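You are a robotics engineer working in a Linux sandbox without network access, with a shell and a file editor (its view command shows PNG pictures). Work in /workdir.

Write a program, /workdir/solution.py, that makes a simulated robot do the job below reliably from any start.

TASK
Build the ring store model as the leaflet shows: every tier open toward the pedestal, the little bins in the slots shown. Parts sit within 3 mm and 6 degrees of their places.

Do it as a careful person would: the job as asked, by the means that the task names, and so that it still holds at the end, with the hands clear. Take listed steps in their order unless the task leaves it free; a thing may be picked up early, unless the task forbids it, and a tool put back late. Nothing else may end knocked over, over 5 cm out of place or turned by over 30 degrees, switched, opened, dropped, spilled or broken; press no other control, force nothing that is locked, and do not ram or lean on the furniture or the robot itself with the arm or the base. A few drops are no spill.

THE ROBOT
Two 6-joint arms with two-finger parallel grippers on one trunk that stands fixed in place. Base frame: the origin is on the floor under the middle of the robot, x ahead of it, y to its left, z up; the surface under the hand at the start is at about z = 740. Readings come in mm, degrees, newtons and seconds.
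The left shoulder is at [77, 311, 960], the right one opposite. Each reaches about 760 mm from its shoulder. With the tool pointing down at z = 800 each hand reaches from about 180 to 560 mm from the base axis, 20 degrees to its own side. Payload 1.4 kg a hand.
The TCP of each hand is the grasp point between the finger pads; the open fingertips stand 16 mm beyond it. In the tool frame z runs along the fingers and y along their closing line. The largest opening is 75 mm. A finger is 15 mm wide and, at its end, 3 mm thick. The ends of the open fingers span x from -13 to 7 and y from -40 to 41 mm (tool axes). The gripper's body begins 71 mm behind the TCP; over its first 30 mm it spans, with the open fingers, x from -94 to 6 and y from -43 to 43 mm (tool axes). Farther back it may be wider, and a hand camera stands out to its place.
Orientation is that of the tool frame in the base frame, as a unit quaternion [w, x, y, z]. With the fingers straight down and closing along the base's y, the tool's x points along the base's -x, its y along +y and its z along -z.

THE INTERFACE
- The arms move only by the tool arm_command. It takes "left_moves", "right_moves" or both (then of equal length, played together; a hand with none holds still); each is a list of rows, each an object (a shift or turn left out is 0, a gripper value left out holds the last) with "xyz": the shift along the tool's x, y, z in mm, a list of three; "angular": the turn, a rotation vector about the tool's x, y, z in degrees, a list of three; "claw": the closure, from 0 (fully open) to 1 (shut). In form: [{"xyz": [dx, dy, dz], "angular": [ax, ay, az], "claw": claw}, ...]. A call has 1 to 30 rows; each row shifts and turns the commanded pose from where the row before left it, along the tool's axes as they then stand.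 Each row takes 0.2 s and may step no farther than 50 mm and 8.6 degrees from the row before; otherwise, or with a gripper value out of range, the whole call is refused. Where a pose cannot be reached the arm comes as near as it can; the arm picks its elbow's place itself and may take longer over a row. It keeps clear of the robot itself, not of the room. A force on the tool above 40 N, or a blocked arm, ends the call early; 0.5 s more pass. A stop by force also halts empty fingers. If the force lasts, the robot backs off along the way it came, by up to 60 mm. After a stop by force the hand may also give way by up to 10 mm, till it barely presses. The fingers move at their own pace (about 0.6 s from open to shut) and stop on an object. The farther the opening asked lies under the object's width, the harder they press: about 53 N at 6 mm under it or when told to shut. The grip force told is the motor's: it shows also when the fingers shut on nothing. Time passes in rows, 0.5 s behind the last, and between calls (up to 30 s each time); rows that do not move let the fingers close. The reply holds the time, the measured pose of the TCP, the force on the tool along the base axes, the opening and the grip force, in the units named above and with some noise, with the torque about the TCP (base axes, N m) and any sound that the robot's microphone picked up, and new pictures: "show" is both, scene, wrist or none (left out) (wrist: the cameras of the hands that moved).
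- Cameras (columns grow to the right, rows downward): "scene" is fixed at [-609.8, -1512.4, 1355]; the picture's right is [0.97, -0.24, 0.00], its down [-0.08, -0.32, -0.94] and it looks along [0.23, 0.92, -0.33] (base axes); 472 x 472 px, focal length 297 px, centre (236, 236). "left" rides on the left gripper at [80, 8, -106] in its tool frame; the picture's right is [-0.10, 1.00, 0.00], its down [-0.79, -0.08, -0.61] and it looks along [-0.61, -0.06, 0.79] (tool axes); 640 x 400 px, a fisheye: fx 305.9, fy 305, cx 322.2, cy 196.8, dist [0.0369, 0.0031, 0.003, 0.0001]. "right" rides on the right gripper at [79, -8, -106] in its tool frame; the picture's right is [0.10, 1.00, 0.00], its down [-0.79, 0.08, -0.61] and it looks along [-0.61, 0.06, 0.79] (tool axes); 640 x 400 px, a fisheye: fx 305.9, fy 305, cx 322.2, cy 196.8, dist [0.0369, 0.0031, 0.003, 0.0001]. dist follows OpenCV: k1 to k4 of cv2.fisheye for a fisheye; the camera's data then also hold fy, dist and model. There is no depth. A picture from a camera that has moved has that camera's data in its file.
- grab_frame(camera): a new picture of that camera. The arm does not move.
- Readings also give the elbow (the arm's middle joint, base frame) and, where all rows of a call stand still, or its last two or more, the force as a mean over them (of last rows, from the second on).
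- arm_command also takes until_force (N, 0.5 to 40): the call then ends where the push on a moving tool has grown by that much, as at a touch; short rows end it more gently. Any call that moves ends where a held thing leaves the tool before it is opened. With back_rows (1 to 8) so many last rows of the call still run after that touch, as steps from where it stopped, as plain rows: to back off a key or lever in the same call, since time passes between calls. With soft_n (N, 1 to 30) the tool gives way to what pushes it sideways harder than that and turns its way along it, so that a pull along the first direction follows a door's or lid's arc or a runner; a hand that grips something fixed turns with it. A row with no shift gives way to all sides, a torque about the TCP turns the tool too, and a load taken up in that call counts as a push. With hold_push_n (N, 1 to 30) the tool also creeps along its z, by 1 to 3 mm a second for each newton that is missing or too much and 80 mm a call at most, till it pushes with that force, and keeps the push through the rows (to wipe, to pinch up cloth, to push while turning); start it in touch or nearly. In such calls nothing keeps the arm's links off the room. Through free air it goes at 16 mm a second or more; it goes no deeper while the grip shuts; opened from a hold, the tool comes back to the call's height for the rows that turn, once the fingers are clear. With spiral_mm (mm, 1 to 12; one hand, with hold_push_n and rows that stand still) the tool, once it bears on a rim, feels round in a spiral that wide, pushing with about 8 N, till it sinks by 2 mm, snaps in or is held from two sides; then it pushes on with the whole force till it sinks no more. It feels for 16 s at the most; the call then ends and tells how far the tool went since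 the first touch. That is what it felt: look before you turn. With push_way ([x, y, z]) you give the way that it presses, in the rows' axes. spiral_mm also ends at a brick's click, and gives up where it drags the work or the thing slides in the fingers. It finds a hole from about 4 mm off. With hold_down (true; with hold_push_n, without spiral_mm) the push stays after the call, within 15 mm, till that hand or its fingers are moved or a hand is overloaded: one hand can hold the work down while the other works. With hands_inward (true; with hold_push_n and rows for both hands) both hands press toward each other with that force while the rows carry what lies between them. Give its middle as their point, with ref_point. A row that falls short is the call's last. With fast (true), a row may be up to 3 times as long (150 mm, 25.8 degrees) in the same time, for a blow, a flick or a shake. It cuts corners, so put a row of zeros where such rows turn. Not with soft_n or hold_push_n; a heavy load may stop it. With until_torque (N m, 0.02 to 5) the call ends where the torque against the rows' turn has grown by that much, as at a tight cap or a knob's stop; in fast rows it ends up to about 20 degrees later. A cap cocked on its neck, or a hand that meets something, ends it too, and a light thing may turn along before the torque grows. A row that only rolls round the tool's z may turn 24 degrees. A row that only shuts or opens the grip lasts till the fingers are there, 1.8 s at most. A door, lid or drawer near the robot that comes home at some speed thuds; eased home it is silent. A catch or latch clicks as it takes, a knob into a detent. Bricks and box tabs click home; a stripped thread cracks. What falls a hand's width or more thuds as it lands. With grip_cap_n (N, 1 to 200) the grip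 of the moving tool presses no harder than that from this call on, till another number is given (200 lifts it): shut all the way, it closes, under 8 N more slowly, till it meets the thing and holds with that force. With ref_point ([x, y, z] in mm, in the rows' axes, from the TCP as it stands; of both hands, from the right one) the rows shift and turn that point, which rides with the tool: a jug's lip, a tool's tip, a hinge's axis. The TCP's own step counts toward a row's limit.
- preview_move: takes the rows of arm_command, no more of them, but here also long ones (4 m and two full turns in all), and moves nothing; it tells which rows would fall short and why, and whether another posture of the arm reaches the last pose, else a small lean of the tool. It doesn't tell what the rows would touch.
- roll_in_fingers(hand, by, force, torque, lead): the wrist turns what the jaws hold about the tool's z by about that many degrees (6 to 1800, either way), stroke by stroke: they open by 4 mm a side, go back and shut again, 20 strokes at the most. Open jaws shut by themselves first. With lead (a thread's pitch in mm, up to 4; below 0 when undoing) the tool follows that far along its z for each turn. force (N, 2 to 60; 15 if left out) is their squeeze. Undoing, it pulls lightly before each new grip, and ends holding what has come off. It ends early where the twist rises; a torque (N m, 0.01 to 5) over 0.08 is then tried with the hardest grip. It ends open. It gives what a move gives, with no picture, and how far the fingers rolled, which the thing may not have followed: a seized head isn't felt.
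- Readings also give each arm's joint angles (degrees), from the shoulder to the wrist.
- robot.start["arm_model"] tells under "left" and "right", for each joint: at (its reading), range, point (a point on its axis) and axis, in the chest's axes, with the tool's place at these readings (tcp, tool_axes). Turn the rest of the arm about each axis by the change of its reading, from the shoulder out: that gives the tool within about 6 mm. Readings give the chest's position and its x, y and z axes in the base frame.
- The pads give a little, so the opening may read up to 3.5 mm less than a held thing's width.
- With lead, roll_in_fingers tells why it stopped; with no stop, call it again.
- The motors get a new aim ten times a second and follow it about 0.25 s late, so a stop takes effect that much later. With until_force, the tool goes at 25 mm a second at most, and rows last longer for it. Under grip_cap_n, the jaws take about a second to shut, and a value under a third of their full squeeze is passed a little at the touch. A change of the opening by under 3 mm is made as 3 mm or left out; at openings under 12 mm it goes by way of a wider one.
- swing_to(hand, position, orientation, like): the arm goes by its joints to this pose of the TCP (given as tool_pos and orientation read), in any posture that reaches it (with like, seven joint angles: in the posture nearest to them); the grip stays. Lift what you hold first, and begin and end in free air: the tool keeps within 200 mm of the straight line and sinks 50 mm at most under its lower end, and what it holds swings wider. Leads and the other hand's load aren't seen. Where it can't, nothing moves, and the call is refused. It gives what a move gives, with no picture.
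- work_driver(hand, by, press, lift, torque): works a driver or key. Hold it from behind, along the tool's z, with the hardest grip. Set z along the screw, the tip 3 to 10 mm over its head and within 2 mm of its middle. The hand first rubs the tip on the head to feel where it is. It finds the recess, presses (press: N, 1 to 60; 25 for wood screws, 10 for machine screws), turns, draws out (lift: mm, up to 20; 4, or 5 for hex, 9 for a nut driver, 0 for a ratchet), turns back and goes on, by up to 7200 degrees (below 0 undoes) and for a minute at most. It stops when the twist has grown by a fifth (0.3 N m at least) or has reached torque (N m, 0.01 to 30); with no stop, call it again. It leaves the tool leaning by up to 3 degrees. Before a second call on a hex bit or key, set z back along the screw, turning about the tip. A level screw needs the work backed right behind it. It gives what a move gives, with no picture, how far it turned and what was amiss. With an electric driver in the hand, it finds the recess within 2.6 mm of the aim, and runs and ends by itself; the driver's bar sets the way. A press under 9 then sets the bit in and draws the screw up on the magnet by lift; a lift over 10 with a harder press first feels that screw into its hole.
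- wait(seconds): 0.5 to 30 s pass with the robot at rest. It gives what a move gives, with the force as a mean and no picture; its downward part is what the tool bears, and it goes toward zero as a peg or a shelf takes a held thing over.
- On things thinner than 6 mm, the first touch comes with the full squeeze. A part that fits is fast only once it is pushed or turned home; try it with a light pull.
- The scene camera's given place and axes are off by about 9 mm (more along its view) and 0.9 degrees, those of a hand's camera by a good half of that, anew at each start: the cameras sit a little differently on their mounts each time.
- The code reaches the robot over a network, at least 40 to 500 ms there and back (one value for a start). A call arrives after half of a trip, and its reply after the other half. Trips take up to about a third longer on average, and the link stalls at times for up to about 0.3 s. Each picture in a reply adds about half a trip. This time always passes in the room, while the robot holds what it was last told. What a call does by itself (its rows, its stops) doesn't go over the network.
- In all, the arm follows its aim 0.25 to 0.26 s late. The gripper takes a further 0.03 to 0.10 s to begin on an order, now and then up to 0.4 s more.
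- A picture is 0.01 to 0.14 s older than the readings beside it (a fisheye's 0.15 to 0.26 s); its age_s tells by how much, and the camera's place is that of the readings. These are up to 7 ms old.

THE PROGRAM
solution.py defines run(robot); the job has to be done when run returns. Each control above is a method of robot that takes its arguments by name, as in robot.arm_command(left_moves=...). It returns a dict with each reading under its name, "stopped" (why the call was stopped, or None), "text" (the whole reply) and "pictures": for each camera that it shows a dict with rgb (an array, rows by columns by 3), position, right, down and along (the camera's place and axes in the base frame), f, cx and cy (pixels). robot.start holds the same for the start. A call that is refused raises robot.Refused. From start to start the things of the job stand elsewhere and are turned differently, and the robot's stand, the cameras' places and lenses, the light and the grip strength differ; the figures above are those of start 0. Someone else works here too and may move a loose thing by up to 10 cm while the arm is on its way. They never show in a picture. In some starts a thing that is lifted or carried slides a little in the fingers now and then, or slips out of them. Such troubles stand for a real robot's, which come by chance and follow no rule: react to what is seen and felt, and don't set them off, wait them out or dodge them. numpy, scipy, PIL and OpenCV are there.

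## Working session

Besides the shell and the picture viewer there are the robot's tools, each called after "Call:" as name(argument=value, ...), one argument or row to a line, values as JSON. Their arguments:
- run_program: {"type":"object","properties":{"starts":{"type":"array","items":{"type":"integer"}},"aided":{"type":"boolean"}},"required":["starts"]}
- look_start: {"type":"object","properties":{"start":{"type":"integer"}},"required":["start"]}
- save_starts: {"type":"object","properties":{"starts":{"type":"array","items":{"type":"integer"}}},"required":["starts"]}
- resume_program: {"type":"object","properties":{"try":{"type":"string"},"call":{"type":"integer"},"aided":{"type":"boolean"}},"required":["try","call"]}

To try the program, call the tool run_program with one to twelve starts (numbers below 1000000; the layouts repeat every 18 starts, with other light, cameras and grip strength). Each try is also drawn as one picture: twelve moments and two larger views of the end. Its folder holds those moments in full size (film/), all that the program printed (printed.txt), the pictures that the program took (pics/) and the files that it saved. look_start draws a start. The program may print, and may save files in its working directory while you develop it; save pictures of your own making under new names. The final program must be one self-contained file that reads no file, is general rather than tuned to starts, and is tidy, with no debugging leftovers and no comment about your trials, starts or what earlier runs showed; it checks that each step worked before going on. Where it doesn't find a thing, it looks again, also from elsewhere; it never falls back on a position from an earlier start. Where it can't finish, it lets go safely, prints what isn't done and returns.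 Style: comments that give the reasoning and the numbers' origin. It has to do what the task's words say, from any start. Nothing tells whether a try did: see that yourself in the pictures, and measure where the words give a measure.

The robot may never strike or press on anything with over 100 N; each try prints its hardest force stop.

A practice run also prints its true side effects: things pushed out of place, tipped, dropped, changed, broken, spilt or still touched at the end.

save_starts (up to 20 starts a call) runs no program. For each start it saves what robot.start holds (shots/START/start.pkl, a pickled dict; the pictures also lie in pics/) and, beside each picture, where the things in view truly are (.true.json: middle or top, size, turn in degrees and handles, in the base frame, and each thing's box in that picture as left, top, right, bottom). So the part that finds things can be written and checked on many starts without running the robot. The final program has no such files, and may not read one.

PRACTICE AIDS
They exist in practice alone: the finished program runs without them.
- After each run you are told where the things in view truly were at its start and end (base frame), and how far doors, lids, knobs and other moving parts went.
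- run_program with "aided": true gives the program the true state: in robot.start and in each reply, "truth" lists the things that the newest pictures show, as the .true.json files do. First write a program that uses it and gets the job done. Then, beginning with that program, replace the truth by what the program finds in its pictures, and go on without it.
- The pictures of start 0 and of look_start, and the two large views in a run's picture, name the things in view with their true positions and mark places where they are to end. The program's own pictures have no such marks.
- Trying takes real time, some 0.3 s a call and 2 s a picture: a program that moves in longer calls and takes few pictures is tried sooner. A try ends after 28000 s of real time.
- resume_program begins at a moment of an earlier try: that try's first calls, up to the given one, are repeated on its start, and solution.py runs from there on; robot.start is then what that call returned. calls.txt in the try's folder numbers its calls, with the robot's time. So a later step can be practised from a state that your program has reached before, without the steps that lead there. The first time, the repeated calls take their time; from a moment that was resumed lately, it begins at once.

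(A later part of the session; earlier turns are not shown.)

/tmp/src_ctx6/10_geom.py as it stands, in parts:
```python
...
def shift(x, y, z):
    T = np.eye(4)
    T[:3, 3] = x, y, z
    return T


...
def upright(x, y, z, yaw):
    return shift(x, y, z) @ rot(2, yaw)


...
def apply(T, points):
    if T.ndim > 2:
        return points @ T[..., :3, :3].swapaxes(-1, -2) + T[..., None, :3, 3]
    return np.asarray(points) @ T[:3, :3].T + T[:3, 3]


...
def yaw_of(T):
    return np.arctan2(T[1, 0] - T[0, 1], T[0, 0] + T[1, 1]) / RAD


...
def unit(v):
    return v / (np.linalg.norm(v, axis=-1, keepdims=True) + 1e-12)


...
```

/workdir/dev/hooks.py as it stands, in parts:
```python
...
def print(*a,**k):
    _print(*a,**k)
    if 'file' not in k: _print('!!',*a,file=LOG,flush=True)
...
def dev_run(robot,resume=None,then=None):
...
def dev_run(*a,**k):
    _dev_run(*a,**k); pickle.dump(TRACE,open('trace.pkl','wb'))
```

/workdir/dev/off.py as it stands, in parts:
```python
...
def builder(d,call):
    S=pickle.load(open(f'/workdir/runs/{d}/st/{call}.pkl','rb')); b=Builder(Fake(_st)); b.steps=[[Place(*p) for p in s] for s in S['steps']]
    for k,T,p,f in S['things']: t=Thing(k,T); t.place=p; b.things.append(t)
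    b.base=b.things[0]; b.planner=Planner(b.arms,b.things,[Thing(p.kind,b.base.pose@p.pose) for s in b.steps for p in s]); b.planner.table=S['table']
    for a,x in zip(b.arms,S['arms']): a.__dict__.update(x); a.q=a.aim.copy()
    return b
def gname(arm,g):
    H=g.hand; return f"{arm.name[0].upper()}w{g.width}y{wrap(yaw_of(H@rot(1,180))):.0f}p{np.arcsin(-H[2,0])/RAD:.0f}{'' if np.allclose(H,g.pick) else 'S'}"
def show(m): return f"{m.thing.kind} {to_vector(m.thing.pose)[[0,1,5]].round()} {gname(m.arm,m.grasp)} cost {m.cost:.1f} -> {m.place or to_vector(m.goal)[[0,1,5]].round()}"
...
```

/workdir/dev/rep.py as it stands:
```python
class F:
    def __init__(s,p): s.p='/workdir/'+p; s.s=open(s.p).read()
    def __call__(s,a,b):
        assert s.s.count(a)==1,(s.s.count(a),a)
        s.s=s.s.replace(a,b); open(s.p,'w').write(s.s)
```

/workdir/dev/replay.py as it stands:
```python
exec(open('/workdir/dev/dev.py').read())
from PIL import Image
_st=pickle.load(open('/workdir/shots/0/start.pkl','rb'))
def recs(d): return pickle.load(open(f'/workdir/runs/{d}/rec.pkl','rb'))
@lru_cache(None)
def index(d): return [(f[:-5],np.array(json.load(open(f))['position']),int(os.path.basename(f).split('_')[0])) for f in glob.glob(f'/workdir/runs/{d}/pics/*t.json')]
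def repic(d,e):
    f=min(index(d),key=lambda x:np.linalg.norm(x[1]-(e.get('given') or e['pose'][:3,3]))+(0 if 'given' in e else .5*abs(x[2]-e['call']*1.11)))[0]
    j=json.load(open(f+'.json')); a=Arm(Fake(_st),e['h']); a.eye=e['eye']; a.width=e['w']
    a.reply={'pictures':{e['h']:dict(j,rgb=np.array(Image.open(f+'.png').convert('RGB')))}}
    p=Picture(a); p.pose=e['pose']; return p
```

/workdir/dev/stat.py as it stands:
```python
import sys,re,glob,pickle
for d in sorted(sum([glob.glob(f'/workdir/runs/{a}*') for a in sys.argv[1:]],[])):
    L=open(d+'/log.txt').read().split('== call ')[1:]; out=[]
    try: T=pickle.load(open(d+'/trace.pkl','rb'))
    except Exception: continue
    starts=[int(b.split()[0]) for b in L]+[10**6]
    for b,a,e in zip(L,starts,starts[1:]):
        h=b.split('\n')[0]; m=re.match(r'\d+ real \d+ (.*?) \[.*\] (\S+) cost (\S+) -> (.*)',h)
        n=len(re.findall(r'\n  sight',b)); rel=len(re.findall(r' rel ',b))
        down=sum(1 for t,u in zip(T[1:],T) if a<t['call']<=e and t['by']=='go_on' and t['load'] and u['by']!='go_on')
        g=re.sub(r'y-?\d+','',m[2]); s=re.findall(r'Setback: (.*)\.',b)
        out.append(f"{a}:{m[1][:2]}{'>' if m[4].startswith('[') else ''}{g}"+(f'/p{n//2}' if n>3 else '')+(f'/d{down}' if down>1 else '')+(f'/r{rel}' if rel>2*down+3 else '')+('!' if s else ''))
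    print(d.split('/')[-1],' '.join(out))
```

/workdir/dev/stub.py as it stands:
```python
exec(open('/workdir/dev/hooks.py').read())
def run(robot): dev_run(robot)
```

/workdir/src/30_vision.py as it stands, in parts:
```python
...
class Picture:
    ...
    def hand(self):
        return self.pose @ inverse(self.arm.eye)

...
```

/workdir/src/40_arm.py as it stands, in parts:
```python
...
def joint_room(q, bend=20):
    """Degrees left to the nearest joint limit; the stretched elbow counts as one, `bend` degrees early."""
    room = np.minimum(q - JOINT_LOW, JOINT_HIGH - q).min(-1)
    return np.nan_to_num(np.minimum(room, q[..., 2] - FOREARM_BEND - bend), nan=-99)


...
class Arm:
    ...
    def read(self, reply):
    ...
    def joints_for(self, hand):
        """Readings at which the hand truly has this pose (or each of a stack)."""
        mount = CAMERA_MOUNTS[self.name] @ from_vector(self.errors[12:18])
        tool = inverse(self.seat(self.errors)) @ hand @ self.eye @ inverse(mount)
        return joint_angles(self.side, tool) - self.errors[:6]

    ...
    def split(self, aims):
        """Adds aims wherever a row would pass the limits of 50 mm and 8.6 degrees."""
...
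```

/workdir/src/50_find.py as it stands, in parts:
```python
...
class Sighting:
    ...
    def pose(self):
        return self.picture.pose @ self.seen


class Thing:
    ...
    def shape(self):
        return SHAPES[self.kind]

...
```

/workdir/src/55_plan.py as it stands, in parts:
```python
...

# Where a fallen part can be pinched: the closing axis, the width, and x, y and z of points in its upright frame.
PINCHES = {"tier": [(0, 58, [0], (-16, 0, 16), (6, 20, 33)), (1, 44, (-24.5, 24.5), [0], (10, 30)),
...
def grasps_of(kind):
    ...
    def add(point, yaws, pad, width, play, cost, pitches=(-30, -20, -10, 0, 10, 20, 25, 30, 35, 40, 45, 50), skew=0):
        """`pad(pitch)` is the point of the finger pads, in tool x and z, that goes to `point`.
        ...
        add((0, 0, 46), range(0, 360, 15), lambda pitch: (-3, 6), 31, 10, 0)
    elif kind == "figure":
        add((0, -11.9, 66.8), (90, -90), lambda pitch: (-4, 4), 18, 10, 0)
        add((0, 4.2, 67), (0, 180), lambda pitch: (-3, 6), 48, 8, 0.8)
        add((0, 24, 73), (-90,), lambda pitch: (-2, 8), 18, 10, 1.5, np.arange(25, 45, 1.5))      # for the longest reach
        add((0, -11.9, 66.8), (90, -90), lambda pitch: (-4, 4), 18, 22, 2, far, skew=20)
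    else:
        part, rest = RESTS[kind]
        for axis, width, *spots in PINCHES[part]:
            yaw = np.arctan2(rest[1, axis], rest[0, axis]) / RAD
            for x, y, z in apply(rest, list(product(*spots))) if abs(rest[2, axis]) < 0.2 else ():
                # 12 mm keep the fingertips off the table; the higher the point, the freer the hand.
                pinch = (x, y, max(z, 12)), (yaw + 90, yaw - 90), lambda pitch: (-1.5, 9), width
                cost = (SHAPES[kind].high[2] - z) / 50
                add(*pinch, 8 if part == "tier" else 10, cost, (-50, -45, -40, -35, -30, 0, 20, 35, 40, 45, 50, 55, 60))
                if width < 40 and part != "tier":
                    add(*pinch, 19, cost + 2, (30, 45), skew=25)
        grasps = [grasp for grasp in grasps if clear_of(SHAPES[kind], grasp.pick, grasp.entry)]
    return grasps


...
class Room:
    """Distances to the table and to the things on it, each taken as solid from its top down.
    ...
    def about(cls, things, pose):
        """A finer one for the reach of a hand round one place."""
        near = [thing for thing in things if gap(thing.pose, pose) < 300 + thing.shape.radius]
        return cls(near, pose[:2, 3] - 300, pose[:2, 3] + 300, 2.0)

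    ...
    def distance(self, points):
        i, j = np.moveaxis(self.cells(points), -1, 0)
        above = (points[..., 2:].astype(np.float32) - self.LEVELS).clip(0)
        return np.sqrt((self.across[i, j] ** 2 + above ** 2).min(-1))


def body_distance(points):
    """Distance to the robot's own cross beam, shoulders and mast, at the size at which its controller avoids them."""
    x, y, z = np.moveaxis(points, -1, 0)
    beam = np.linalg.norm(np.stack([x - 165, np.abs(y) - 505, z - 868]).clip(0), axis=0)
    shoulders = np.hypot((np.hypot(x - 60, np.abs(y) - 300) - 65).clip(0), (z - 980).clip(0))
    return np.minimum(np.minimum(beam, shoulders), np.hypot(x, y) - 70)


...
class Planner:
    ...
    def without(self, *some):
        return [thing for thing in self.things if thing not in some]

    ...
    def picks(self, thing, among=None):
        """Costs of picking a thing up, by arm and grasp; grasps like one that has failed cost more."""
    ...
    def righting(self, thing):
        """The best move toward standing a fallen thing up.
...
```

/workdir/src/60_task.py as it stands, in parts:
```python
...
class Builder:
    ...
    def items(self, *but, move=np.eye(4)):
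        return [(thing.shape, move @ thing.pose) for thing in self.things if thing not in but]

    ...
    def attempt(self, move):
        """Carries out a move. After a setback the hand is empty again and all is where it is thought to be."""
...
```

```bash
cd /workdir; head -50 runs/041_start51/log.txt | cut -c1-200; python dev/stat.py 041 | cut -c1-560; tail -22 runs/041_start51/log.txt | cut -c1-160
```

```text
  sight 0.40 moved [-0.1  0.9  0.4  0.4]
  sight 0.52 moved [ 0.  -0.4 -0.1 -0.1]
  sight 0.39 moved [ 2.6 -2.3  0.2 -0.5]
  sight 0.73 moved [-0.4  0.1 -2.1 -0.1]
survey 127 [('base', 0.62), ('leaflet', 0.66), ('bin', 0.81), ('bin', 0.8), ('bin', 0.8), ('bin', 0.8), ('bin', 0.79), ('bin', 0.76), ('bin', 0.76), ('beam', 0.7), ('figure', 0.6), ('tier', 0.44), ('t
== call 29 real 128 figure [ 605.  -57. -145.] Lw18y90p50 cost 2.2 -> [ 410. -160. -135.] 
  sight 0.64 moved [-0.2 -3.4  0.1 -0. ]
  sight 0.63 moved [ 1.6  0.6  0.9 -0.4]
  grip 0 17.7 14.4
    call 37 ['stopped in row 5 (left hand): the held thing left the tool; the commanded pose is now the measured one']
!! Setback: the left arm fell short: stopped in row 5 (left hand): the held thing left the tool; the commanded pose is now the measured one.
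!! Setback: the figure has slipped out of the fingers.
   cand figure on its left [634. -40. 740. 127.] 0.52 n4 1s
   cand figure on its right [644. -29. 740. -42.] 0.25 n4 0s
   cand figure on its front [636. -47. 740.  36.] 0.18 n4 0s
   cand figure on its front [550. -81. 754. 175.] 0.13 n3 0s
   cand figure on its back [ 635.  -38.  740. -165.] 0.17 n4 0s
 seek figure 47 -> ('figure on its left', array([634., -40., 740., 127.]), 0.52)
== call 47 real 157 tier [437. 480. -32.] Lw58y90p10 cost 0.0 -> tier 1 of the left tower 
  sight 0.58 moved [-0.8 -1.3  0.4 -0.3]
  sight 0.63 moved [-0.1 -0.4  0.1 -0.1]
  grip 0 56.8 18.3
  55 rel [ 3.8 -7.3 53.6 -0.3  0.3 -0.9] site [-0.1 -0.2 -0.1] 0.63 load 0.62 [ 0.2 -1.1  0.1] f [-10.   4.  -1.]
  59 rel [ 2.5  2.5  9.6  0.7 -0.7  0.4] site [-0.9 -1.7 -0.1] 0.65 load 0.66 [ 0.  -0.1 -0.1] f [1. 0. 2.]
  61 rel [ 1.9  1.6 11.5  0.7 -0.9  0.1] site [-0.9 -1.9 -0.1] 0.65 load 0.66 [ 0.  0. -0.] f [0. 1. 2.]
  62 rel [-0.2  0.1  0.5  0.3  0.   0.2] site [-0.7 -2.2 -0.2] 0.70 load 0.65 [-0.1  0.   0.1] f [-6.  4.  4.]
  grip 74 73.8 0.0
  sits True [0.3 0.4 0.3] [-0.2  0.1  0.3  0.1] site 0.68
== call 65 real 183 tier [488. 337. -88.] Lw58y90p25 cost 0.1 -> tier 1 of the middle tower 
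  sight 0.60 moved [-0.6 -1.4  0.1 -0. ]
  sight 0.54 moved [ 0.3 -0.3  0.2 -0.3]
  grip 0 56.8 19.1
  71 rel [ 3.9 -5.  45.5 -1.   0.2 -0.1] site [-0.7 -1.   0.1] 0.64 load 0.60 [-0.2  0.   0.1] f [-0.  1.  2.]
  75 rel [ 1.   3.7 11.4  0.8 -0.4  0. ] site [-0.1 -2.7  0.2] 0.61 load 0.63 [-0.  0.  0.] f [-0.  0.  3.]
  76 rel [ 0.   0.4  0.1  0.1 -0.2  0.1] site [ 0.1 -2.8  0.1] 0.61 load 0.61 [-0.1 -0.  -0.1] f [-7.  5.  4.]
  grip 74 73.6 0.1
  sits True [0.4 0.5 0.4] [0.1 0.2 0.3 0.3] site 0.65
== call 79 real 203 tier [339. 431.   1.] Lw58y90p25 cost 0.2 -> tier 1 of the right tower 
  sight 0.58 moved [-1.8 -0.2 -0.2 -0.2]
  sight 0.59 moved [ 0.1 -2.   0.2 -0.1]
  grip 0 57.3 17.3
  87 rel [ 9.2 -3.3 47.5 -1.1  0.3  0. ] site [ 1.2 -0.7  0.3] 0.60 load 0.63 [-0.1 -0.5  0.2] f [0. 0. 2.]
  94 rel [ 0.9  4.6 10.6  1.  -0.6  0.1] site [ 0.6 -1.7  0.2] 0.62 load 0.62 [-0.   0.1 -0.1] f [ 1. -0.  2.]
  98 rel [ 0.6  3.6 12.2  1.2 -0.   0.1] site [ 0.6 -2.1  0.1] 0.61 load 0.60 [-0.  0. -0.] f [1. 0. 3.]
  99 rel [ 0.3 -0.1  0.4 -0.  -0.   0.1] site [ 0.8 -1.8 -0.1] 0.64 load 0.63 [-0.  -0.1  0.1] f [-2.  4.  4.]
  grip 74 74.3 0.1
  sits True [0.7 0.3 0.4] [0.3 0.4 0.1 0.3] site 0.63
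== call 102 real 233 bin [ 395. -293.  103.] Rw16y-90p15 cost 0.4 -> bin 1 of the right tower 
  sight 0.08 moved [ 0.  0.  0. -0.]
!! Setback: a bin is not where it was.
041_start48 30:tiRw58p10 49:tiLw58p35 68:tiLw58p40 86:biRw16p10/d2 108:biRw16p25/d3 129:tiLw58p30 146:tiRw44p35 167:tiLw58p40 187:biRw16p15 206:biRw16p25 221:tiLw44p20 237:tiRw44p40 255:be>Lw9p-10 268:tiLw58p50 284:biRw16p15 302:bi>Rw16p-10 314:biRw16p25/d2 337:bi>Rw16p-10 348:biRw16p30 364:be>Lw9p0 377:beRw9p20 398:siRw5p20 417:peRw31p10 436:fiRw18p0
041_start49 33:bi>Lw37p-20 48:ti>Lw44p-10 60:tiLw58p10 73:tiRw58p10 92:tiRw58p-20 106:biRw16p10 123:biRw16p10 138:tiLw58p20 155:tiLw58p30 173:tiRw58p30 191:biRw16p10 206:biRw16p15/p2/d2 230:tiRw44p-10/p3/d2 265:ti>Lw58p-10 278:tiLw58p25 292:ti>Lw44p25 304:tiLw58p35 318:biRw16p0/d2 340:biLw16p-5/p2/d2/r8 370:bi>Rw56p-30 384:biRw16p10/d4 412:beLw9p20 430:siRw5p-10/r6 479:peRw31p10 498:fiRw48p0
041_start50 27:tiLw58p10 40:tiLw58p25 54:tiLw58p25 70:biRw16p5/d2 89:biRw16p25/d3 110:tiLw58p10 127:tiLw58p25 143:tiRw58p-10 159:biRw16p5 174:biRw16p25 190:tiLw44p20 208:ti>Lw44p-10 219:tiRw58p20 235:ti>Lw44p-10 248:tiLw58p25 264:biRw16p-5 280:bi>Rw16p10 293:biRw16p30/d2 316:bi>Rw16p-15 329:biLw16p20/p2 348:be>Lw9p10 360:beLw9p20/p2 376:siLw60p30 394:peLw31p-10 412:fiRw18p10
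041_start51 29:fi>Lw18p50! 47:tiLw58p10 65:tiLw58p25 79:tiLw58p25 102:biRw16p15! 110:biRw16p15 127:biLw16p15 146:tiLw58p10 162:tiRw44p35/p2 184:tiLw44p25 201:biRw16p20/d2 222:biLw16p25 241:tiLw44p20 257:ti>Lw58p10 269:tiLw58p30! 286:tiLw58p30 304:ti>Lw44p30/p2 321:tiLw58p30 337:biRw16p40/d4 370:biRw16p30/d2 395:biRw16p40 413:beLw9p20/d10/r28 481:siRw60p20 497:peRw31p10
041_start52 27:tiLw58p25 42:tiRw58p0 61:tiLw58p40 82:biRw16p10 97:biRw16p15/d2 117:tiLw58p-10 132:tiRw58p35 153:ti>Lw58p10 165:tiRw58p20 182:biRw16p10/d2 203:biRw16p15 219:tiRw58p45 236:tiRw44p10 251:ti>Lw58p-20 264:tiRw58p20 280:biRw16p10/d2 298:bi>Rw16p-10 309:biRw16p15/p2/d4/r13 349:bi>Rw16p-15 362:biRw16p20/d2 381:be>Lw9p0 395:beRw9p20 415:siRw60p20 433:peRw31p0 451:fi>Rw18p35 466:fiRw18p10
041_start53 29:tiLw58p10 46:tiLw58p10 61:tiLw58p0 75:biRw16p10 94:biRw16p25/d2 114:tiLw58p0 130:tiLw58p10 144:tiLw58p-10 158:biRw16p20/d4 187:biRw16p30 204:tiLw58p35 220:tiLw58p10! 235:ti>Lw39p20 247:ti>Lw44p50 260:tiLw58p10 276:tiLw58p10 289:biRw16p-5/d2 311:bi>Rw56p35 322:biRw16p25/d3 345:bi>Rw56p20/p2 360:biRw16p30 376:be>Lw9p20 389:beLw9p10 406:siRw60p20 425:peRw31p35/p2 442:fiRw18p10
  494 rel [-0.9 -0.9  1.1 -0.1  0.2  0.2] site [-0.1 -0.1  0.1] 0.56 load 0.75 [ 0.  -0.1  0.8] f [-3. -3.  6.]
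  grip 75.0 75.0 0.2
  sits True [1.6 0.6 1.1] [-0.4 -1.4  0.3  0.4] site 0.56
== call 497 real 902 pedestal [ 306. -185.    0.] Rw31y30p10 cost 0.0 -> pedestal 
  sight 0.72 moved [ 2.4 -1.1 -0.6 -0. ]
  sight 0.67 moved [-1.6  0.5  0.9 -0. ]
  grip 0 30.1 12.3
  505 rel [ 0.7  9.6 56.8 -0.1 -0.1  0.1] site [ 1.1 -1.1  0.8] 0.59 load 0.58 [-1.5 -1.6 -0.1] f [ 0. -0.  1.]
  509 rel [ 2.6 -0.6 14.7  0.4 -0.9  0.3] site [ 0.5 -1.4  0.7] 0.59 load 0.68 [ 0.3 -0.3 -0.3] f [ 1. -0.  3.]
  510 rel [-0.4  0.3 -0.6  0.8 -0.2  0.1] site [ 0.9 -1.   0.7] 0.59 load 0.66 [ 0.  -0.  -0.5] f [-2. -3.  3.]
  grip 51 51.1 0.1
  sits True [ 0.4 -0.4  0.3] [-0.3  0.1 -0.5 -0. ] site 0.60
   cand figure [ 576.  -59.  740. -177.] 0.16 n1 0s
 seek figure 573 -> None
Traceback (most recent call last):
  File "<string>", line 88, in dev_run
  File "/workdir/src/60_task.py", line 482, in build
    raise Failed(f"there is no {part} that a hand can take and set in")
<run_path>.Failed: there is no figure that a hand can take and set in

!! EXC Failed('there is no figure that a hand can take and set in')
!! calls 573 MB 451 real 1035 missing ['figure']
```

```bash
cd /workdir; cat dev/off.py; cat dev/why.py | head -30; awk '/^== call 413/,/^== call 481/' runs/041_start51/log.txt | cut -c1-130
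```

```text
# offline planning from a saved state
exec(open('/workdir/dev/replay.py').read())
import resource
def builder(d,call):
    S=pickle.load(open(f'/workdir/runs/{d}/st/{call}.pkl','rb')); b=Builder(Fake(_st)); b.steps=[[Place(*p) for p in s] for s in S['steps']]
    for k,T,p,f in S['things']: t=Thing(k,T); t.place=p; b.things.append(t)
    b.base=b.things[0]; b.planner=Planner(b.arms,b.things,[Thing(p.kind,b.base.pose@p.pose) for s in b.steps for p in s]); b.planner.table=S['table']
    for a,x in zip(b.arms,S['arms']): a.__dict__.update(x); a.q=a.aim.copy()
    return b
def gname(arm,g):
    H=g.hand; return f"{arm.name[0].upper()}w{g.width}y{wrap(yaw_of(H@rot(1,180))):.0f}p{np.arcsin(-H[2,0])/RAD:.0f}{'' if np.allclose(H,g.pick) else 'S'}"
def show(m): return f"{m.thing.kind} {to_vector(m.thing.pose)[[0,1,5]].round()} {gname(m.arm,m.grasp)} cost {m.cost:.1f} -> {m.place or to_vector(m.goal)[[0,1,5]].round()}"
def mem(): return resource.getrusage(resource.RUSAGE_SELF).ru_maxrss//1024
exec(open('/workdir/dev/dev.py').read())
def gn(g):
    H=g.hand; return f"w{g.width}y{wrap(yaw_of(H@rot(1,180))):.0f}p{np.arcsin(-H[2,0])/RAD:.0f}{'' if np.allclose(H,g.pick) else 'S'} at {H[:3,3].round()}"
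def why(arms,things,x,n=8):
    room=Room.about([t for t in things if t is not x],x.pose); out=[]
    for a in arms:
        for g in GRASPS[x.kind]:
            H=x.pose@g.pick; q=a.joints_for(H); s=min(joint_room(q),joint_room(a.joints_for(shift(0,0,LOW_HOVER)@H)))
            if s<-50: continue
            p=apply(H,g.balls[:,:3]); r=(room.distance(p)-g.balls[:,3])/g.balls[:,4]; b=(body_distance(p)-g.balls[:,3])/5
            out.append((min(s,r.min()*2,b.min()*2),a.name,gn(g),f'slack {s:.0f} room {r.min():.1f} {g.balls[r.argmin(),:3].round()} body {b.min():.1f} {g.balls[b.argmin(),:3].round()}',q.round()))
    for o in sorted(out,key=lambda o:-o[0])[:n]: print(*o[1:])
    print([(t.kind,t.pose[:2,3].round(),round(yaw_of(t.pose))) for t in things if gap(t.pose,x.pose)<150+t.shape.radius and t is not x])
if __name__=='__main__':
  st=pickle.load(open('/workdir/shots/0/start.pkl','rb')); arms=[Arm(Fake(st),h) for h in SIDES]
  for s,p,kinds in ((2,(228,-249),('tier',)),(11,(698,-272),('bin',)),(12,(744,240),('tier',))):
    things=[Thing(k,T) for k,T in pickle.load(open(f'/workdir/dev/lay{s}.pkl','rb'))]
    x=min(things,key=lambda t:np.hypot(*(t.pose[:2,3]-p))); things=[t for t in things if t is x or t.kind!=x.kind]
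    print('==',s); why(arms,things,x)
== call 413 real 731 beam [607. 320. -89.] Lw9y35p20 cost 1.6 -> beam 
  sight 0.80 moved [-0.6 -0.9  1.  -0. ]
  sight 0.75 moved [-1.  -0.6  0.7 -0.3]
  grip 0 8.3 34.2
  421 rel [ 4.4 -4.2 43.8 -1.3  1.2 -0.2] site [-2.3  0.7  0.7] 0.55 load 0.81 [-0.1 -1.6  0.2] f [10. -4.  1.]
  425 rel [-0.9  2.4 13.8  0.7 -0.1  0.4] site [-1.2 -0.3  0.4] 0.57 load 0.81 [ 0.2 -0.5  0.1] f [1. 1. 2.]
  427 rel [ 0.8  0.8 14.7  0.9 -0.4 -0.1] site [-1.2 -0.2  0.4] 0.58 load 0.81 [ 0.1 -0.1  0.1] f [0. 0. 2.]
  428 rel [ 0.1 -0.8  7.8  0.7  0.  -0.3] site [-0.9 -0.6  0.1] 0.58 load 0.81 [ 0.2 -0.5 -0.2] f [-7.  3.  4.]
  429 rel [-0.1 -0.1  7.3  0.7  0.2 -0. ] site [-0.7 -0.1  0.1] 0.56 load 0.81 [-0.1  0.1 -0.1] f [-8.  2.  6.]
  436 rel [ 1.3  1.  14.1  0.5 -0.6 -0.3] site [-1.3 -0.1  0.3] 0.57 load 0.81 [ 0.1 -0.1  0.2] f [-2.  1.  2.]
  437 rel [ 0.9  1.1  7.1  0.2 -0.   0. ] site [-1.  -0.3  0.2] 0.58 load 0.81 [-0.2  0.3 -0. ] f [-4.  2.  4.]
  438 rel [0.8 1.5 6.7 0.2 0.2 0.2] site [-0.7 -0.1  0.3] 0.56 load 0.81 [-0.1  0.1 -0. ] f [-5.  3.  6.]
  441 rel [ 2.3  1.5 15.9  0.8 -0.5  0. ] site [-1.  -0.2  0.6] 0.57 load 0.82 [0.1 0.  0.1] f [-0.  2.  2.]
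  442 rel [1.6 1.6 6.9 0.3 0.2 0.1] site [-0.6 -0.1  0.4] 0.57 load 0.81 [ 0.2 -0.3  0. ] f [-7.  3.  4.]
  447 rel [ 0.8  1.8 12.5  0.6 -0.3 -0.3] site [-0.9 -0.1  0.4] 0.57 load 0.80 [-0.2  0.3  0. ] f [-3.  2.  1.]
  448 rel [ 0.9  1.9  7.2  0.3 -0.1  0. ] site [-1.2  0.   0.5] 0.58 load 0.81 [-0.1  0.1  0. ] f [-4.  2.  5.]
  449 rel [ 0.9  2.   7.1  0.3 -0.   0. ] site [-1.  -0.1  0.4] 0.58 load 0.81 [ 0. -0.  0.] f [-4.  2.  6.]
  452 rel [ 0.5  0.3 14.8  1.1 -0.3 -0.1] site [-1.  -0.2  0.3] 0.56 load 0.82 [ 0. -0.  0.] f [0. 1. 2.]
  453 rel [-0.1 -0.6  6.1  0.7 -0.3  0.1] site [-0.4  0.3  0.5] 0.56 load 0.80 [ 0.  -0.2 -0.3] f [-8.  4.  3.]
  454 rel [-0.2 -0.5  6.1  0.7 -0.4  0.1] site [-0.2  0.2  0.5] 0.57 load 0.81 [-0.  -0.  -0.1] f [-6.  3.  6.]
  457 rel [ 1.5  2.3 14.4  0.9 -0.6  0.1] site [-0.4  0.1  0.1] 0.56 load 0.81 [0.  0.1 0.1] f [-2.  2.  1.]
  458 rel [ 1.3  2.2  6.5  0.2 -0.   0.4] site [0.1 0.1 0.2] 0.57 load 0.83 [-0.1  0.2  0.1] f [-8.  3.  3.]
  463 rel [-0.2  1.4 15.4  1.  -0.7 -0. ] site [-0.5  0.3  0.6] 0.57 load 0.82 [0.  0.1 0.1] f [-0.  0.  1.]
  464 rel [-0.1  1.4  5.9  0.6 -0.1  0. ] site [-0.8  0.5  0.9] 0.57 load 0.81 [-0.1  0.  -0.1] f [-1.  2.  5.]
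  465 rel [-0.5  1.5  6.1  0.7 -0.2  0.1] site [-0.2  0.4  0.6] 0.56 load 0.82 [ 0.  -0.1 -0. ] f [-7.  3.  5.]
  468 rel [ 0.9  0.5 15.   1.1 -0.2  0.1] site [0.  0.1 0.5] 0.56 load 0.82 [ 0.1 -0.1  0. ] f [0. 1. 3.]
  469 rel [ 0.9 -1.1  7.1  0.8  0.  -0.3] site [-0.2  0.5  0.6] 0.56 load 0.80 [ 0.4 -0.9 -0.4] f [-5.  3.  5.]
  470 rel [ 1.1 -0.6  6.6  0.5 -0.1 -0. ] site [0.2 0.5 0.4] 0.57 load 0.81 [-0.3  0.6  0.1] f [-6.  3.  5.]
  473 rel [ 0.2  3.3 14.5  0.8 -0.1  0.1] site [0.1 0.2 0.9] 0.57 load 0.82 [0.  0.  0.1] f [-2.  0.  2.]
  474 rel [0.7 3.1 6.4 0.2 0.  0.2] site [-0.5  0.4  0.5] 0.57 load 0.81 [-0.2  0.2 -0.1] f [-6.  4.  3.]
  477 rel [-0.4 -0.1 14.9  0.8 -0.4  0.2] site [0.1 0.2 0.9] 0.55 load 0.81 [0.  0.2 0.1] f [-1.  0.  2.]
  478 rel [-0.5 -1.4  1.4  0.1 -0.1 -0.2] site [-0.6  0.4  0.8] 0.58 load 0.80 [ 0.1 -0.4 -0.4] f [-8.  4.  2.]
  grip 27 27.4 0.1
  sits True [0.5 0.5 0.2] [-0.2 -0.2  0.3  0.2] site 0.57
== call 481 real 878 sign [ 513. -297.   39.] Rw60y-90p20 cost 0.1 -> sign 
```

View /workdir/runs/041_start51/m/029.jpg

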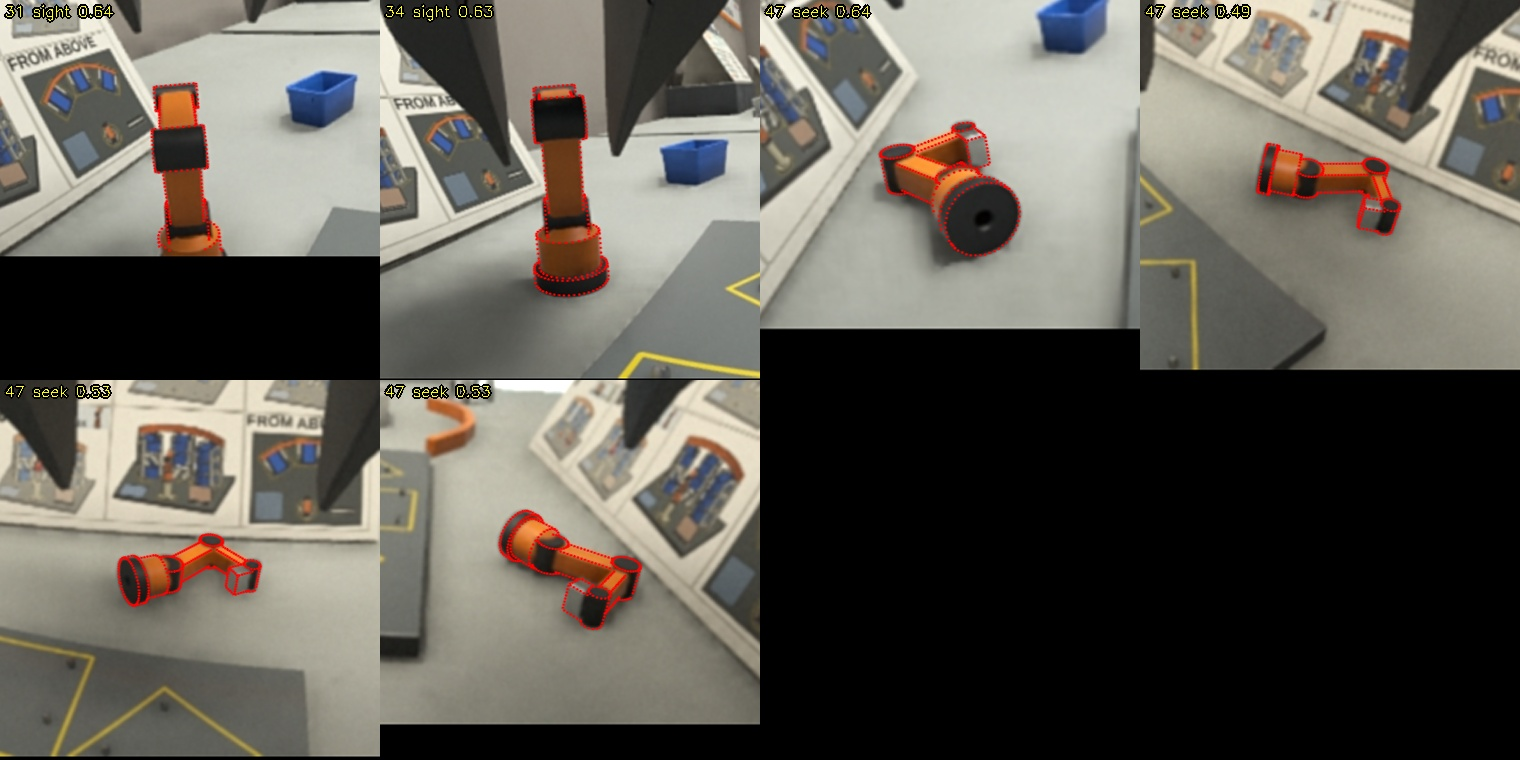

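```bash
cd /workdir; cat > dev/why2.py <<'EOF'
exec(open('/workdir/dev/off.py').read())
def why(b,x,n=10):
    room=Room.about([t for t in b.things if t is not x],x.pose); out=[]
    for a in b.arms:
        for g in grasps_of(x.kind):
            H=x.pose@g.pick; q=a.joints_for(H); s=min(joint_room(q,LEAST_BEND),joint_room(a.joints_for(shift(0,0,LOW_HOVER)@H),LEAST_BEND))
            if s<-50: continue
            p=apply(H,g.balls[:,:3]); r=(room.distance(p)-g.balls[:,3])/g.balls[:,4]; bb=(body_distance(p)-g.balls[:,3])/5
            out.append((min(s,r.min()*2,bb.min()*2),gname(a,g),g.hand[:3,3].round(),f'slack {s:.0f} room {r.min():.1f} {g.balls[r.argmin(),:3].round()} at {p[r.argmin()].round()} body {bb.min():.1f}',q.round()))
    for o in sorted(out,key=lambda o:-o[0])[:n]: print(*o[1:])
    print(len(grasps_of(x.kind)),[(t.kind,t.pose[:2,3].round(),round(yaw_of(t.pose))) for t in b.things if gap(t.pose,x.pose)<150+t.shape.radius and t is not x])
if __name__=='__main__':
    b=builder(sys.argv[1],int(sys.argv[2])); x=[t for t in b.things if t.kind!=t.part][0]; why(b,x); print(b.planner.picks(x).min(),show(b.planner.righting(x)))
EOF
python dev/why2.py 041_start51 47
```

```text
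Lw26y-179p45S [31. -4. 19.] slack 28 room 0.2 [  85.    8. -113.] at [495.  56. 779.] body 60.2 [29. 71. 53. 13. 93.  4.]
Lw26y-179p45 [31. -4. 19.] slack 21 room 0.1 [  85.    8. -113.] at [539. 103. 779.] body 67.8 [ 25.  74.  46.  20.  73. -18.]
Lw26y-179p50 [32. -4. 19.] slack 32 room -1.5 [  85.   -8. -113.] at [525.  95. 766.] body 67.6 [ 25.  70.  57.   8.  71. -16.]
Lw26y-179p40 [31. -4. 20.] slack -3 room 1.9 [  85.    8. -113.] at [541. 101. 792.] body 68.2 [ 26.  82.  27.  36.  75. -19.]
Lw48y-179p55 [-19.  -0.  16.] slack 8 room -3.1 [  85.   -8. -113.] at [553.  52. 751.] body 73.1 [ 27.  83.  33.  13.  71. -13.]
Lw48y-179p60 [-18.  -0.  15.] slack 21 room -3.1 [  85.   -8. -113.] at [553.  52. 738.] body 72.3 [ 26.  79.  46.  -1.  69. -11.]
Lw26y-179p55 [32. -4. 18.] slack 41 room -3.1 [  85.   -8. -113.] at [525.  95. 753.] body 67.6 [ 24.  68.  65.  -3.  69. -15.]
Lw26y-179p60 [33. -4. 17.] slack 47 room -3.1 [  85.   -8. -113.] at [525.  94. 740.] body 66.8 [ 24.  67.  72. -13.  67. -13.]
Lw26y1p-30 [27. -4. 23.] slack -39 room 0.9 [-86.  16. -70.] at [541.  61. 780.] body 67.3 [ 23.  71.  55.  29.  76. 157.]
Lw26y1p-35 [28. -4. 22.] slack -39 room -0.4 [-86.  16. -70.] at [540.  62. 770.] body 66.3 [ 23.  69.  63.  18.  74. 157.]
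55 [('base', array([450.,  33.]), -91), ('leaflet', array([684.,  30.]), 4)]
inf figure on its left [634. -40. 127.] Lw48y-179p-50 cost inf -> [ 430. -190.  135.]
```

```bash
cd /workdir; cat > dev/fallen.py <<'EOF'
# Monte Carlo: share of fallen poses near the parts' own spots that a hand can take
exec(open('/workdir/dev/off.py').read())
def layouts():
    L={}
    for d in sorted(glob.glob('/workdir/runs/0[34]*')):
        f=sorted(glob.glob(d+'/st/*.pkl'),key=lambda x:int(x.split('/')[-1][:-4])); s=int(d.split('start')[1])
        if len(f)>22 and d[-11:] not in('039_start48','037_start37'): L[s%18]=(d.split('/')[-1],int(f[0].split('/')[-1][:-4]))
    return L
def cases(parts,n):
    rng=np.random.default_rng(0)
    for s,(d,c) in sorted(layouts().items()):
        b=builder(d,c)
        for t in [t for t in b.things if t.loose and t.kind in parts]:
            room=Room(b.planner.without(t)); kind,pose=t.kind,t.pose
            for _ in range(n if kind not in('tier','bin') else max(n//6,1)):
                for _ in range(50):
                    k=rng.choice(KINDS[kind][1:]) if kind!='beam' else kind; T=upright(*(pose[:2,3]+rng.normal(0,25,2)),TABLE_Z,rng.uniform(0,360))
                    if room.distance(apply(T,SHAPES[k].points[::10])*[1,1,0]+[0,0,TABLE_Z+5]).min()>2: break
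                t.kind,t.pose=str(k),T; yield s,b,t
            t.kind,t.pose=kind,pose
if __name__=='__main__':
    from collections import Counter
    N,B,C=Counter(),Counter(),Counter(); t0=time.time()
    for s,b,t in cases(sys.argv[1].split(','),int(sys.argv[2])):
        N[t.kind]+=1
        if b.planner.picks(t).min()==np.inf:
            B[t.kind]+=1; C[t.kind]+=b.planner.picks(t,b.things[:2]).min()==np.inf
    for k in sorted(N): print(f'{k:24s} n {N[k]:3d} blocked {B[k]:3d} even alone {C[k]:3d} grasps {len(grasps_of(k))}')
    print(sum(N.values()),sum(B.values()),sum(C.values()),round(time.time()-t0))
EOF
python dev/fallen.py figure,sign,pedestal,bin,tier,beam 12
```

```text
beam                     n 204 blocked   7 even alone   4 grasps 252
bin on its back          n  76 blocked   3 even alone   2 grasps 204
bin on its left          n  81 blocked   7 even alone   5 grasps 156
bin upside down          n  81 blocked   1 even alone   0 grasps 360
figure on its back       n  52 blocked   1 even alone   1 grasps 94
figure on its front      n  65 blocked   3 even alone   3 grasps 89
figure on its left       n  46 blocked   1 even alone   1 grasps 55
figure on its right      n  41 blocked   2 even alone   1 grasps 55
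pedestal on its back     n 204 blocked  42 even alone  32 grasps 34
sign on its back         n  92 blocked   3 even alone   1 grasps 78
sign on its left         n 112 blocked   1 even alone   1 grasps 52
tier on its back         n  66 blocked   0 even alone   0 grasps 261
tier on its front        n  56 blocked   3 even alone   3 grasps 231
tier on its left         n  65 blocked   0 even alone   0 grasps 89
tier on its right        n  62 blocked   1 even alone   1 grasps 89
tier upside down         n  57 blocked   7 even alone   7 grasps 217
1360 82 62 78
```

```bash
cd /workdir; cat > /tmp/e6.py <<'EOF'
exec(open('/workdir/dev/rep.py').read())
rep=F('src/55_plan.py')
a=rep.s.index('# Where a fallen part can be pinched'); b=rep.s.index('LEAN = ')
rep(rep.s[a:b],'''# Where a fallen part can be pinched: the closing line, the width, and x, y and z of points in its upright frame.
X, Y, Z = np.eye(3)
PINCHES = {"tier": [(X, 58, [0], (-16, 0, 16), (6, 20, 33)), (Y, 44, (-24.5, 24.5), [0], (10, 30)),
                    (Z, 39, (-24.5, 24.5), [0], [19.5]), (X, 40, [0], [-26], [1.2])],
           "bin": [(X, 36, [0], (-19, 0, 19), [24]), (X, 33, [0], (-17, 0, 17), [8]),
                   (Y, 55, (-10, 0, 10), [0], [24]), (Y, 52, (-9, 0, 9), [0], [8])],
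           "sign": [(X, 60, [0], [0], (5, 22, 38)), (Y, 5, (-21, 21), [0], [38]), (Z, 48, (-21, 21), [0], [24])],
           "pedestal": [(X, 31, [0], [0], [44]), (X, 22, [0], [0], (16, 30)), (X, 40, [0], [0], [1.2]),
                        (Z, 55, [0], [0], [27.5])],
           "figure": [(X, 18, [0], [-11.9], [66.8]), (X, 18, [0], [23.7], [72]), (Y, 48, [0], [4.2], [67]),
                      (X, 26, [0], [0], [16]), (Y, 26, [0], [0], [16]),
                      (unit(3 * Y + Z), 11, [0], [-5.4], [46.8]), (unit(9 * Z - 2 * Y), 6, [0], [8], [71.6])]}
''')
a=rep.s.index('        for axis, width, *spots in PINCHES[part]:'); b=rep.s.index('        grasps = [grasp for grasp in grasps if clear_of')
rep(rep.s[a:b],'''        pitches = (-50, -45, -40, -35, -30, 0, 20, 30, 35, 37.5, 40, 42.5, 45, 47.5, 50, 55, 60)
        for line, width, *spots in PINCHES[part]:
            line = rest[:3, :3] @ line
            yaw = np.arctan2(line[1], line[0]) / RAD
            for x, y, z in apply(rest, list(product(*spots))) if abs(line[2]) < 0.2 else ():
                # 12 mm keep the fingertips off the table; the higher the point, the freer the hand.
                pinch = (x, y, max(z, 12)), (yaw + 90, yaw - 90), lambda pitch: (-1.5, 9), width
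                cost = (SHAPES[kind].high[2] - z) / 50
                add(*pinch, 8 if part == "tier" else 10, cost, pitches)
                if width < 40 and part != "tier":
                    add(*pinch, 19, cost + 2, (30, 37.5, 42.5, 45), skew=25)
''')
EOF
cp src/55_plan.py /tmp/55_before.py; python /tmp/e6.py; python dev/fallen.py figure,sign,pedestal,bin,tier,beam 12;  python dev/why2.py 041_start51 47 | tail -1
```

```text
beam                     n 204 blocked   7 even alone   4 grasps 252
bin on its back          n  76 blocked   3 even alone   2 grasps 300
bin on its left          n  81 blocked   6 even alone   4 grasps 204
bin upside down          n  81 blocked   1 even alone   0 grasps 504
figure on its back       n  52 blocked   1 even alone   1 grasps 142
figure on its front      n  65 blocked   0 even alone   0 grasps 142
figure on its left       n  46 blocked   1 even alone   1 grasps 100
figure on its right      n  41 blocked   2 even alone   1 grasps 100
pedestal on its back     n 204 blocked  21 even alone   6 grasps 197
sign on its back         n  92 blocked   1 even alone   0 grasps 170
sign on its left         n 112 blocked   0 even alone   0 grasps 144
tier on its back         n  66 blocked   0 even alone   0 grasps 345
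tier on its front        n  56 blocked   3 even alone   3 grasps 303
tier on its left         n  65 blocked   0 even alone   0 grasps 121
tier on its right        n  62 blocked   1 even alone   1 grasps 121
tier upside down         n  57 blocked   7 even alone   7 grasps 284
1360 54 30 78
3.03304808199801 figure on its left [634. -40. 127.] Lw26y-179p43 cost 16.7 -> [530. 500. 120.]
```

```bash
cd /workdir; python - <<'EOF'
exec(open('/workdir/dev/rep.py').read())
rep=F('src/55_plan.py')
rep(", (X, 40, [0], [-26], [1.2])],","],")
EOF
cat > solution.py <<'EOF'
exec(open('/workdir/dev/hooks.py').read())
def then(b):
    for _ in range(6):
        t=[t for t in b.things if t.part=='figure'][0]
        if t.kind=='figure': break
        b.attempt(b.planner.righting(t))
def run(robot): dev_run(robot,'/workdir/runs/041_start51/st/47.pkl',then)
EOF
sed -n 45,52p runs/041_start51/calls.txt | cut -c1-100
```

```text
45 198.4 s arm_command
46 205.3 s arm_command
47 210.6 s arm_command
48 221.8 s arm_command
49 225.9 s arm_command
50 230.0 s arm_command
51 233.4 s arm_command
52 236.1 s arm_command
```

Call:
resume_program(
  try="041_start51",
  call=47,
)

```text
start 51: the program ran to its end; ended at 342 s after 40 calls; force stops 0; side effects: none; picture: runs/042_start51/film.png
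truly, at the start (base frame, mm): model base middle [445.0, 40.0, 751.0], turned -90.0 degrees; rack tier middle [295.0, 260.0, 762.0], turned -82.0 degrees; rack tier middle [268.0, 343.0, 762.0], turned -92.0 degrees; rack tier middle [329.0, 428.0, 762.0], turned 2.0 degrees; model bin middle [277.0, 11.0, 755.0], turned -48.0 degrees; model bin middle [391.0, -408.0, 755.0], turned -133.0 degrees; rack tier middle [417.0, 259.0, 762.0], turned 95.0 degrees; rack tier middle [312.0, 548.0, 762.0], turned 98.0 degrees; rack tier middle [369.0, 346.0, 762.0], turned 12.0 degrees; model bin middle [269.0, -104.0, 755.0], turned -57.0 degrees; model bin middle [425.0, -509.0, 755.0], turned -65.0 degrees; rack tier middle [422.0, 479.0, 762.0], turned -31.0 degrees; rack tier middle [473.0, 343.0, 762.0], turned -87.0 degrees; rack tier middle [604.0, 529.0, 762.0], turned -141.0 degrees; model bin middle [396.0, -286.0, 755.0], turned -76.0 degrees; model bin middle [507.0, -205.0, 755.0], turned 10.0 degrees
truly, at the end (base frame, mm): model base middle [445.0, 40.0, 751.0], turned -90.0 degrees; rack tier middle [295.0, 260.0, 762.0], turned -82.0 degrees; rack tier middle [268.0, 343.0, 762.0], turned -92.0 degrees; rack tier middle [329.0, 428.0, 762.0], turned 2.0 degrees; model bin middle [277.0, 11.0, 755.0], turned -48.0 degrees; model bin middle [391.0, -408.0, 755.0], turned -133.0 degrees; rack tier middle [417.0, 259.0, 762.0], turned 95.0 degrees; rack tier middle [312.0, 548.0, 762.0], turned 98.0 degrees; rack tier middle [369.0, 346.0, 762.0], turned 12.0 degrees; model bin middle [269.0, -104.0, 755.0], turned -57.0 degrees; model bin middle [425.0, -509.0, 755.0], turned -65.0 degrees; rack tier middle [422.0, 479.0, 762.0], turned -31.0 degrees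; rack tier middle [473.0, 343.0, 762.0], turned -87.0 degrees; rack tier middle [604.0, 529.0, 762.0], turned -141.0 degrees; model bin middle [396.0, -286.0, 755.0], turned -76.0 degrees; model bin middle [507.0, -205.0, 755.0], turned 10.0 degrees
calls 87 MB 235 real 89 missing ['tier 1 of the left tower', 'tier 1 of the middle tower', 'tier 1 of the right tower']
```

```bash
cd /workdir; cut -c1-170 runs/042_start51/log.txt; cp dev/stub.py solution.py
```

```text
== call 47 real 43 figure on its left [634. -40. 127.] Lw26y-179p43 cost 16.7 -> [530. 500. 120.]  on its left
  sight 0.64 moved [ 0.6 -0.7  0.7 -0.1]
  sight 0.63 moved [ 0.   1.7 -0.1 -0.3]
  grip 0 28.3 12.4
  grip 46 46.2 0.1
  sight 0.63 moved [-0.2  2.3 -0.8 -2. ]
== call 60 real 57 figure on its left [527. 499. 118.] Lw26y-179p0 cost 4.7 -> [530. 500. -60.]  on its left
  sight 0.66 moved [-0.1 -1.8  2.3  0.3]
  sight 0.66 moved [ 0.   0.6  0.7 -0.1]
  grip 0 24.4 9.3
  grip 46 46.0 0.2
  sight 0.62 moved [-0.4 -2.7  1.7 -1.5]
== call 72 real 71 figure on its left [527. 499. -62.] Lw48y1p40 cost 1.7 -> [530. 510. 135.] 
  sight 0.65 moved [-4.6  1.2 -1.9  0.4]
  sight 0.67 moved [ 0.7 -0.1  0.  -0.4]
  grip 0 48.5 13.5
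  grip 68 68.5 0.0
  sight 0.62 moved [-0.1 -0.9 -0.6 -0. ]
!! calls 87 MB 235 real 89 missing ['tier 1 of the left tower', 'tier 1 of the middle tower', 'tier 1 of the right tower']
```

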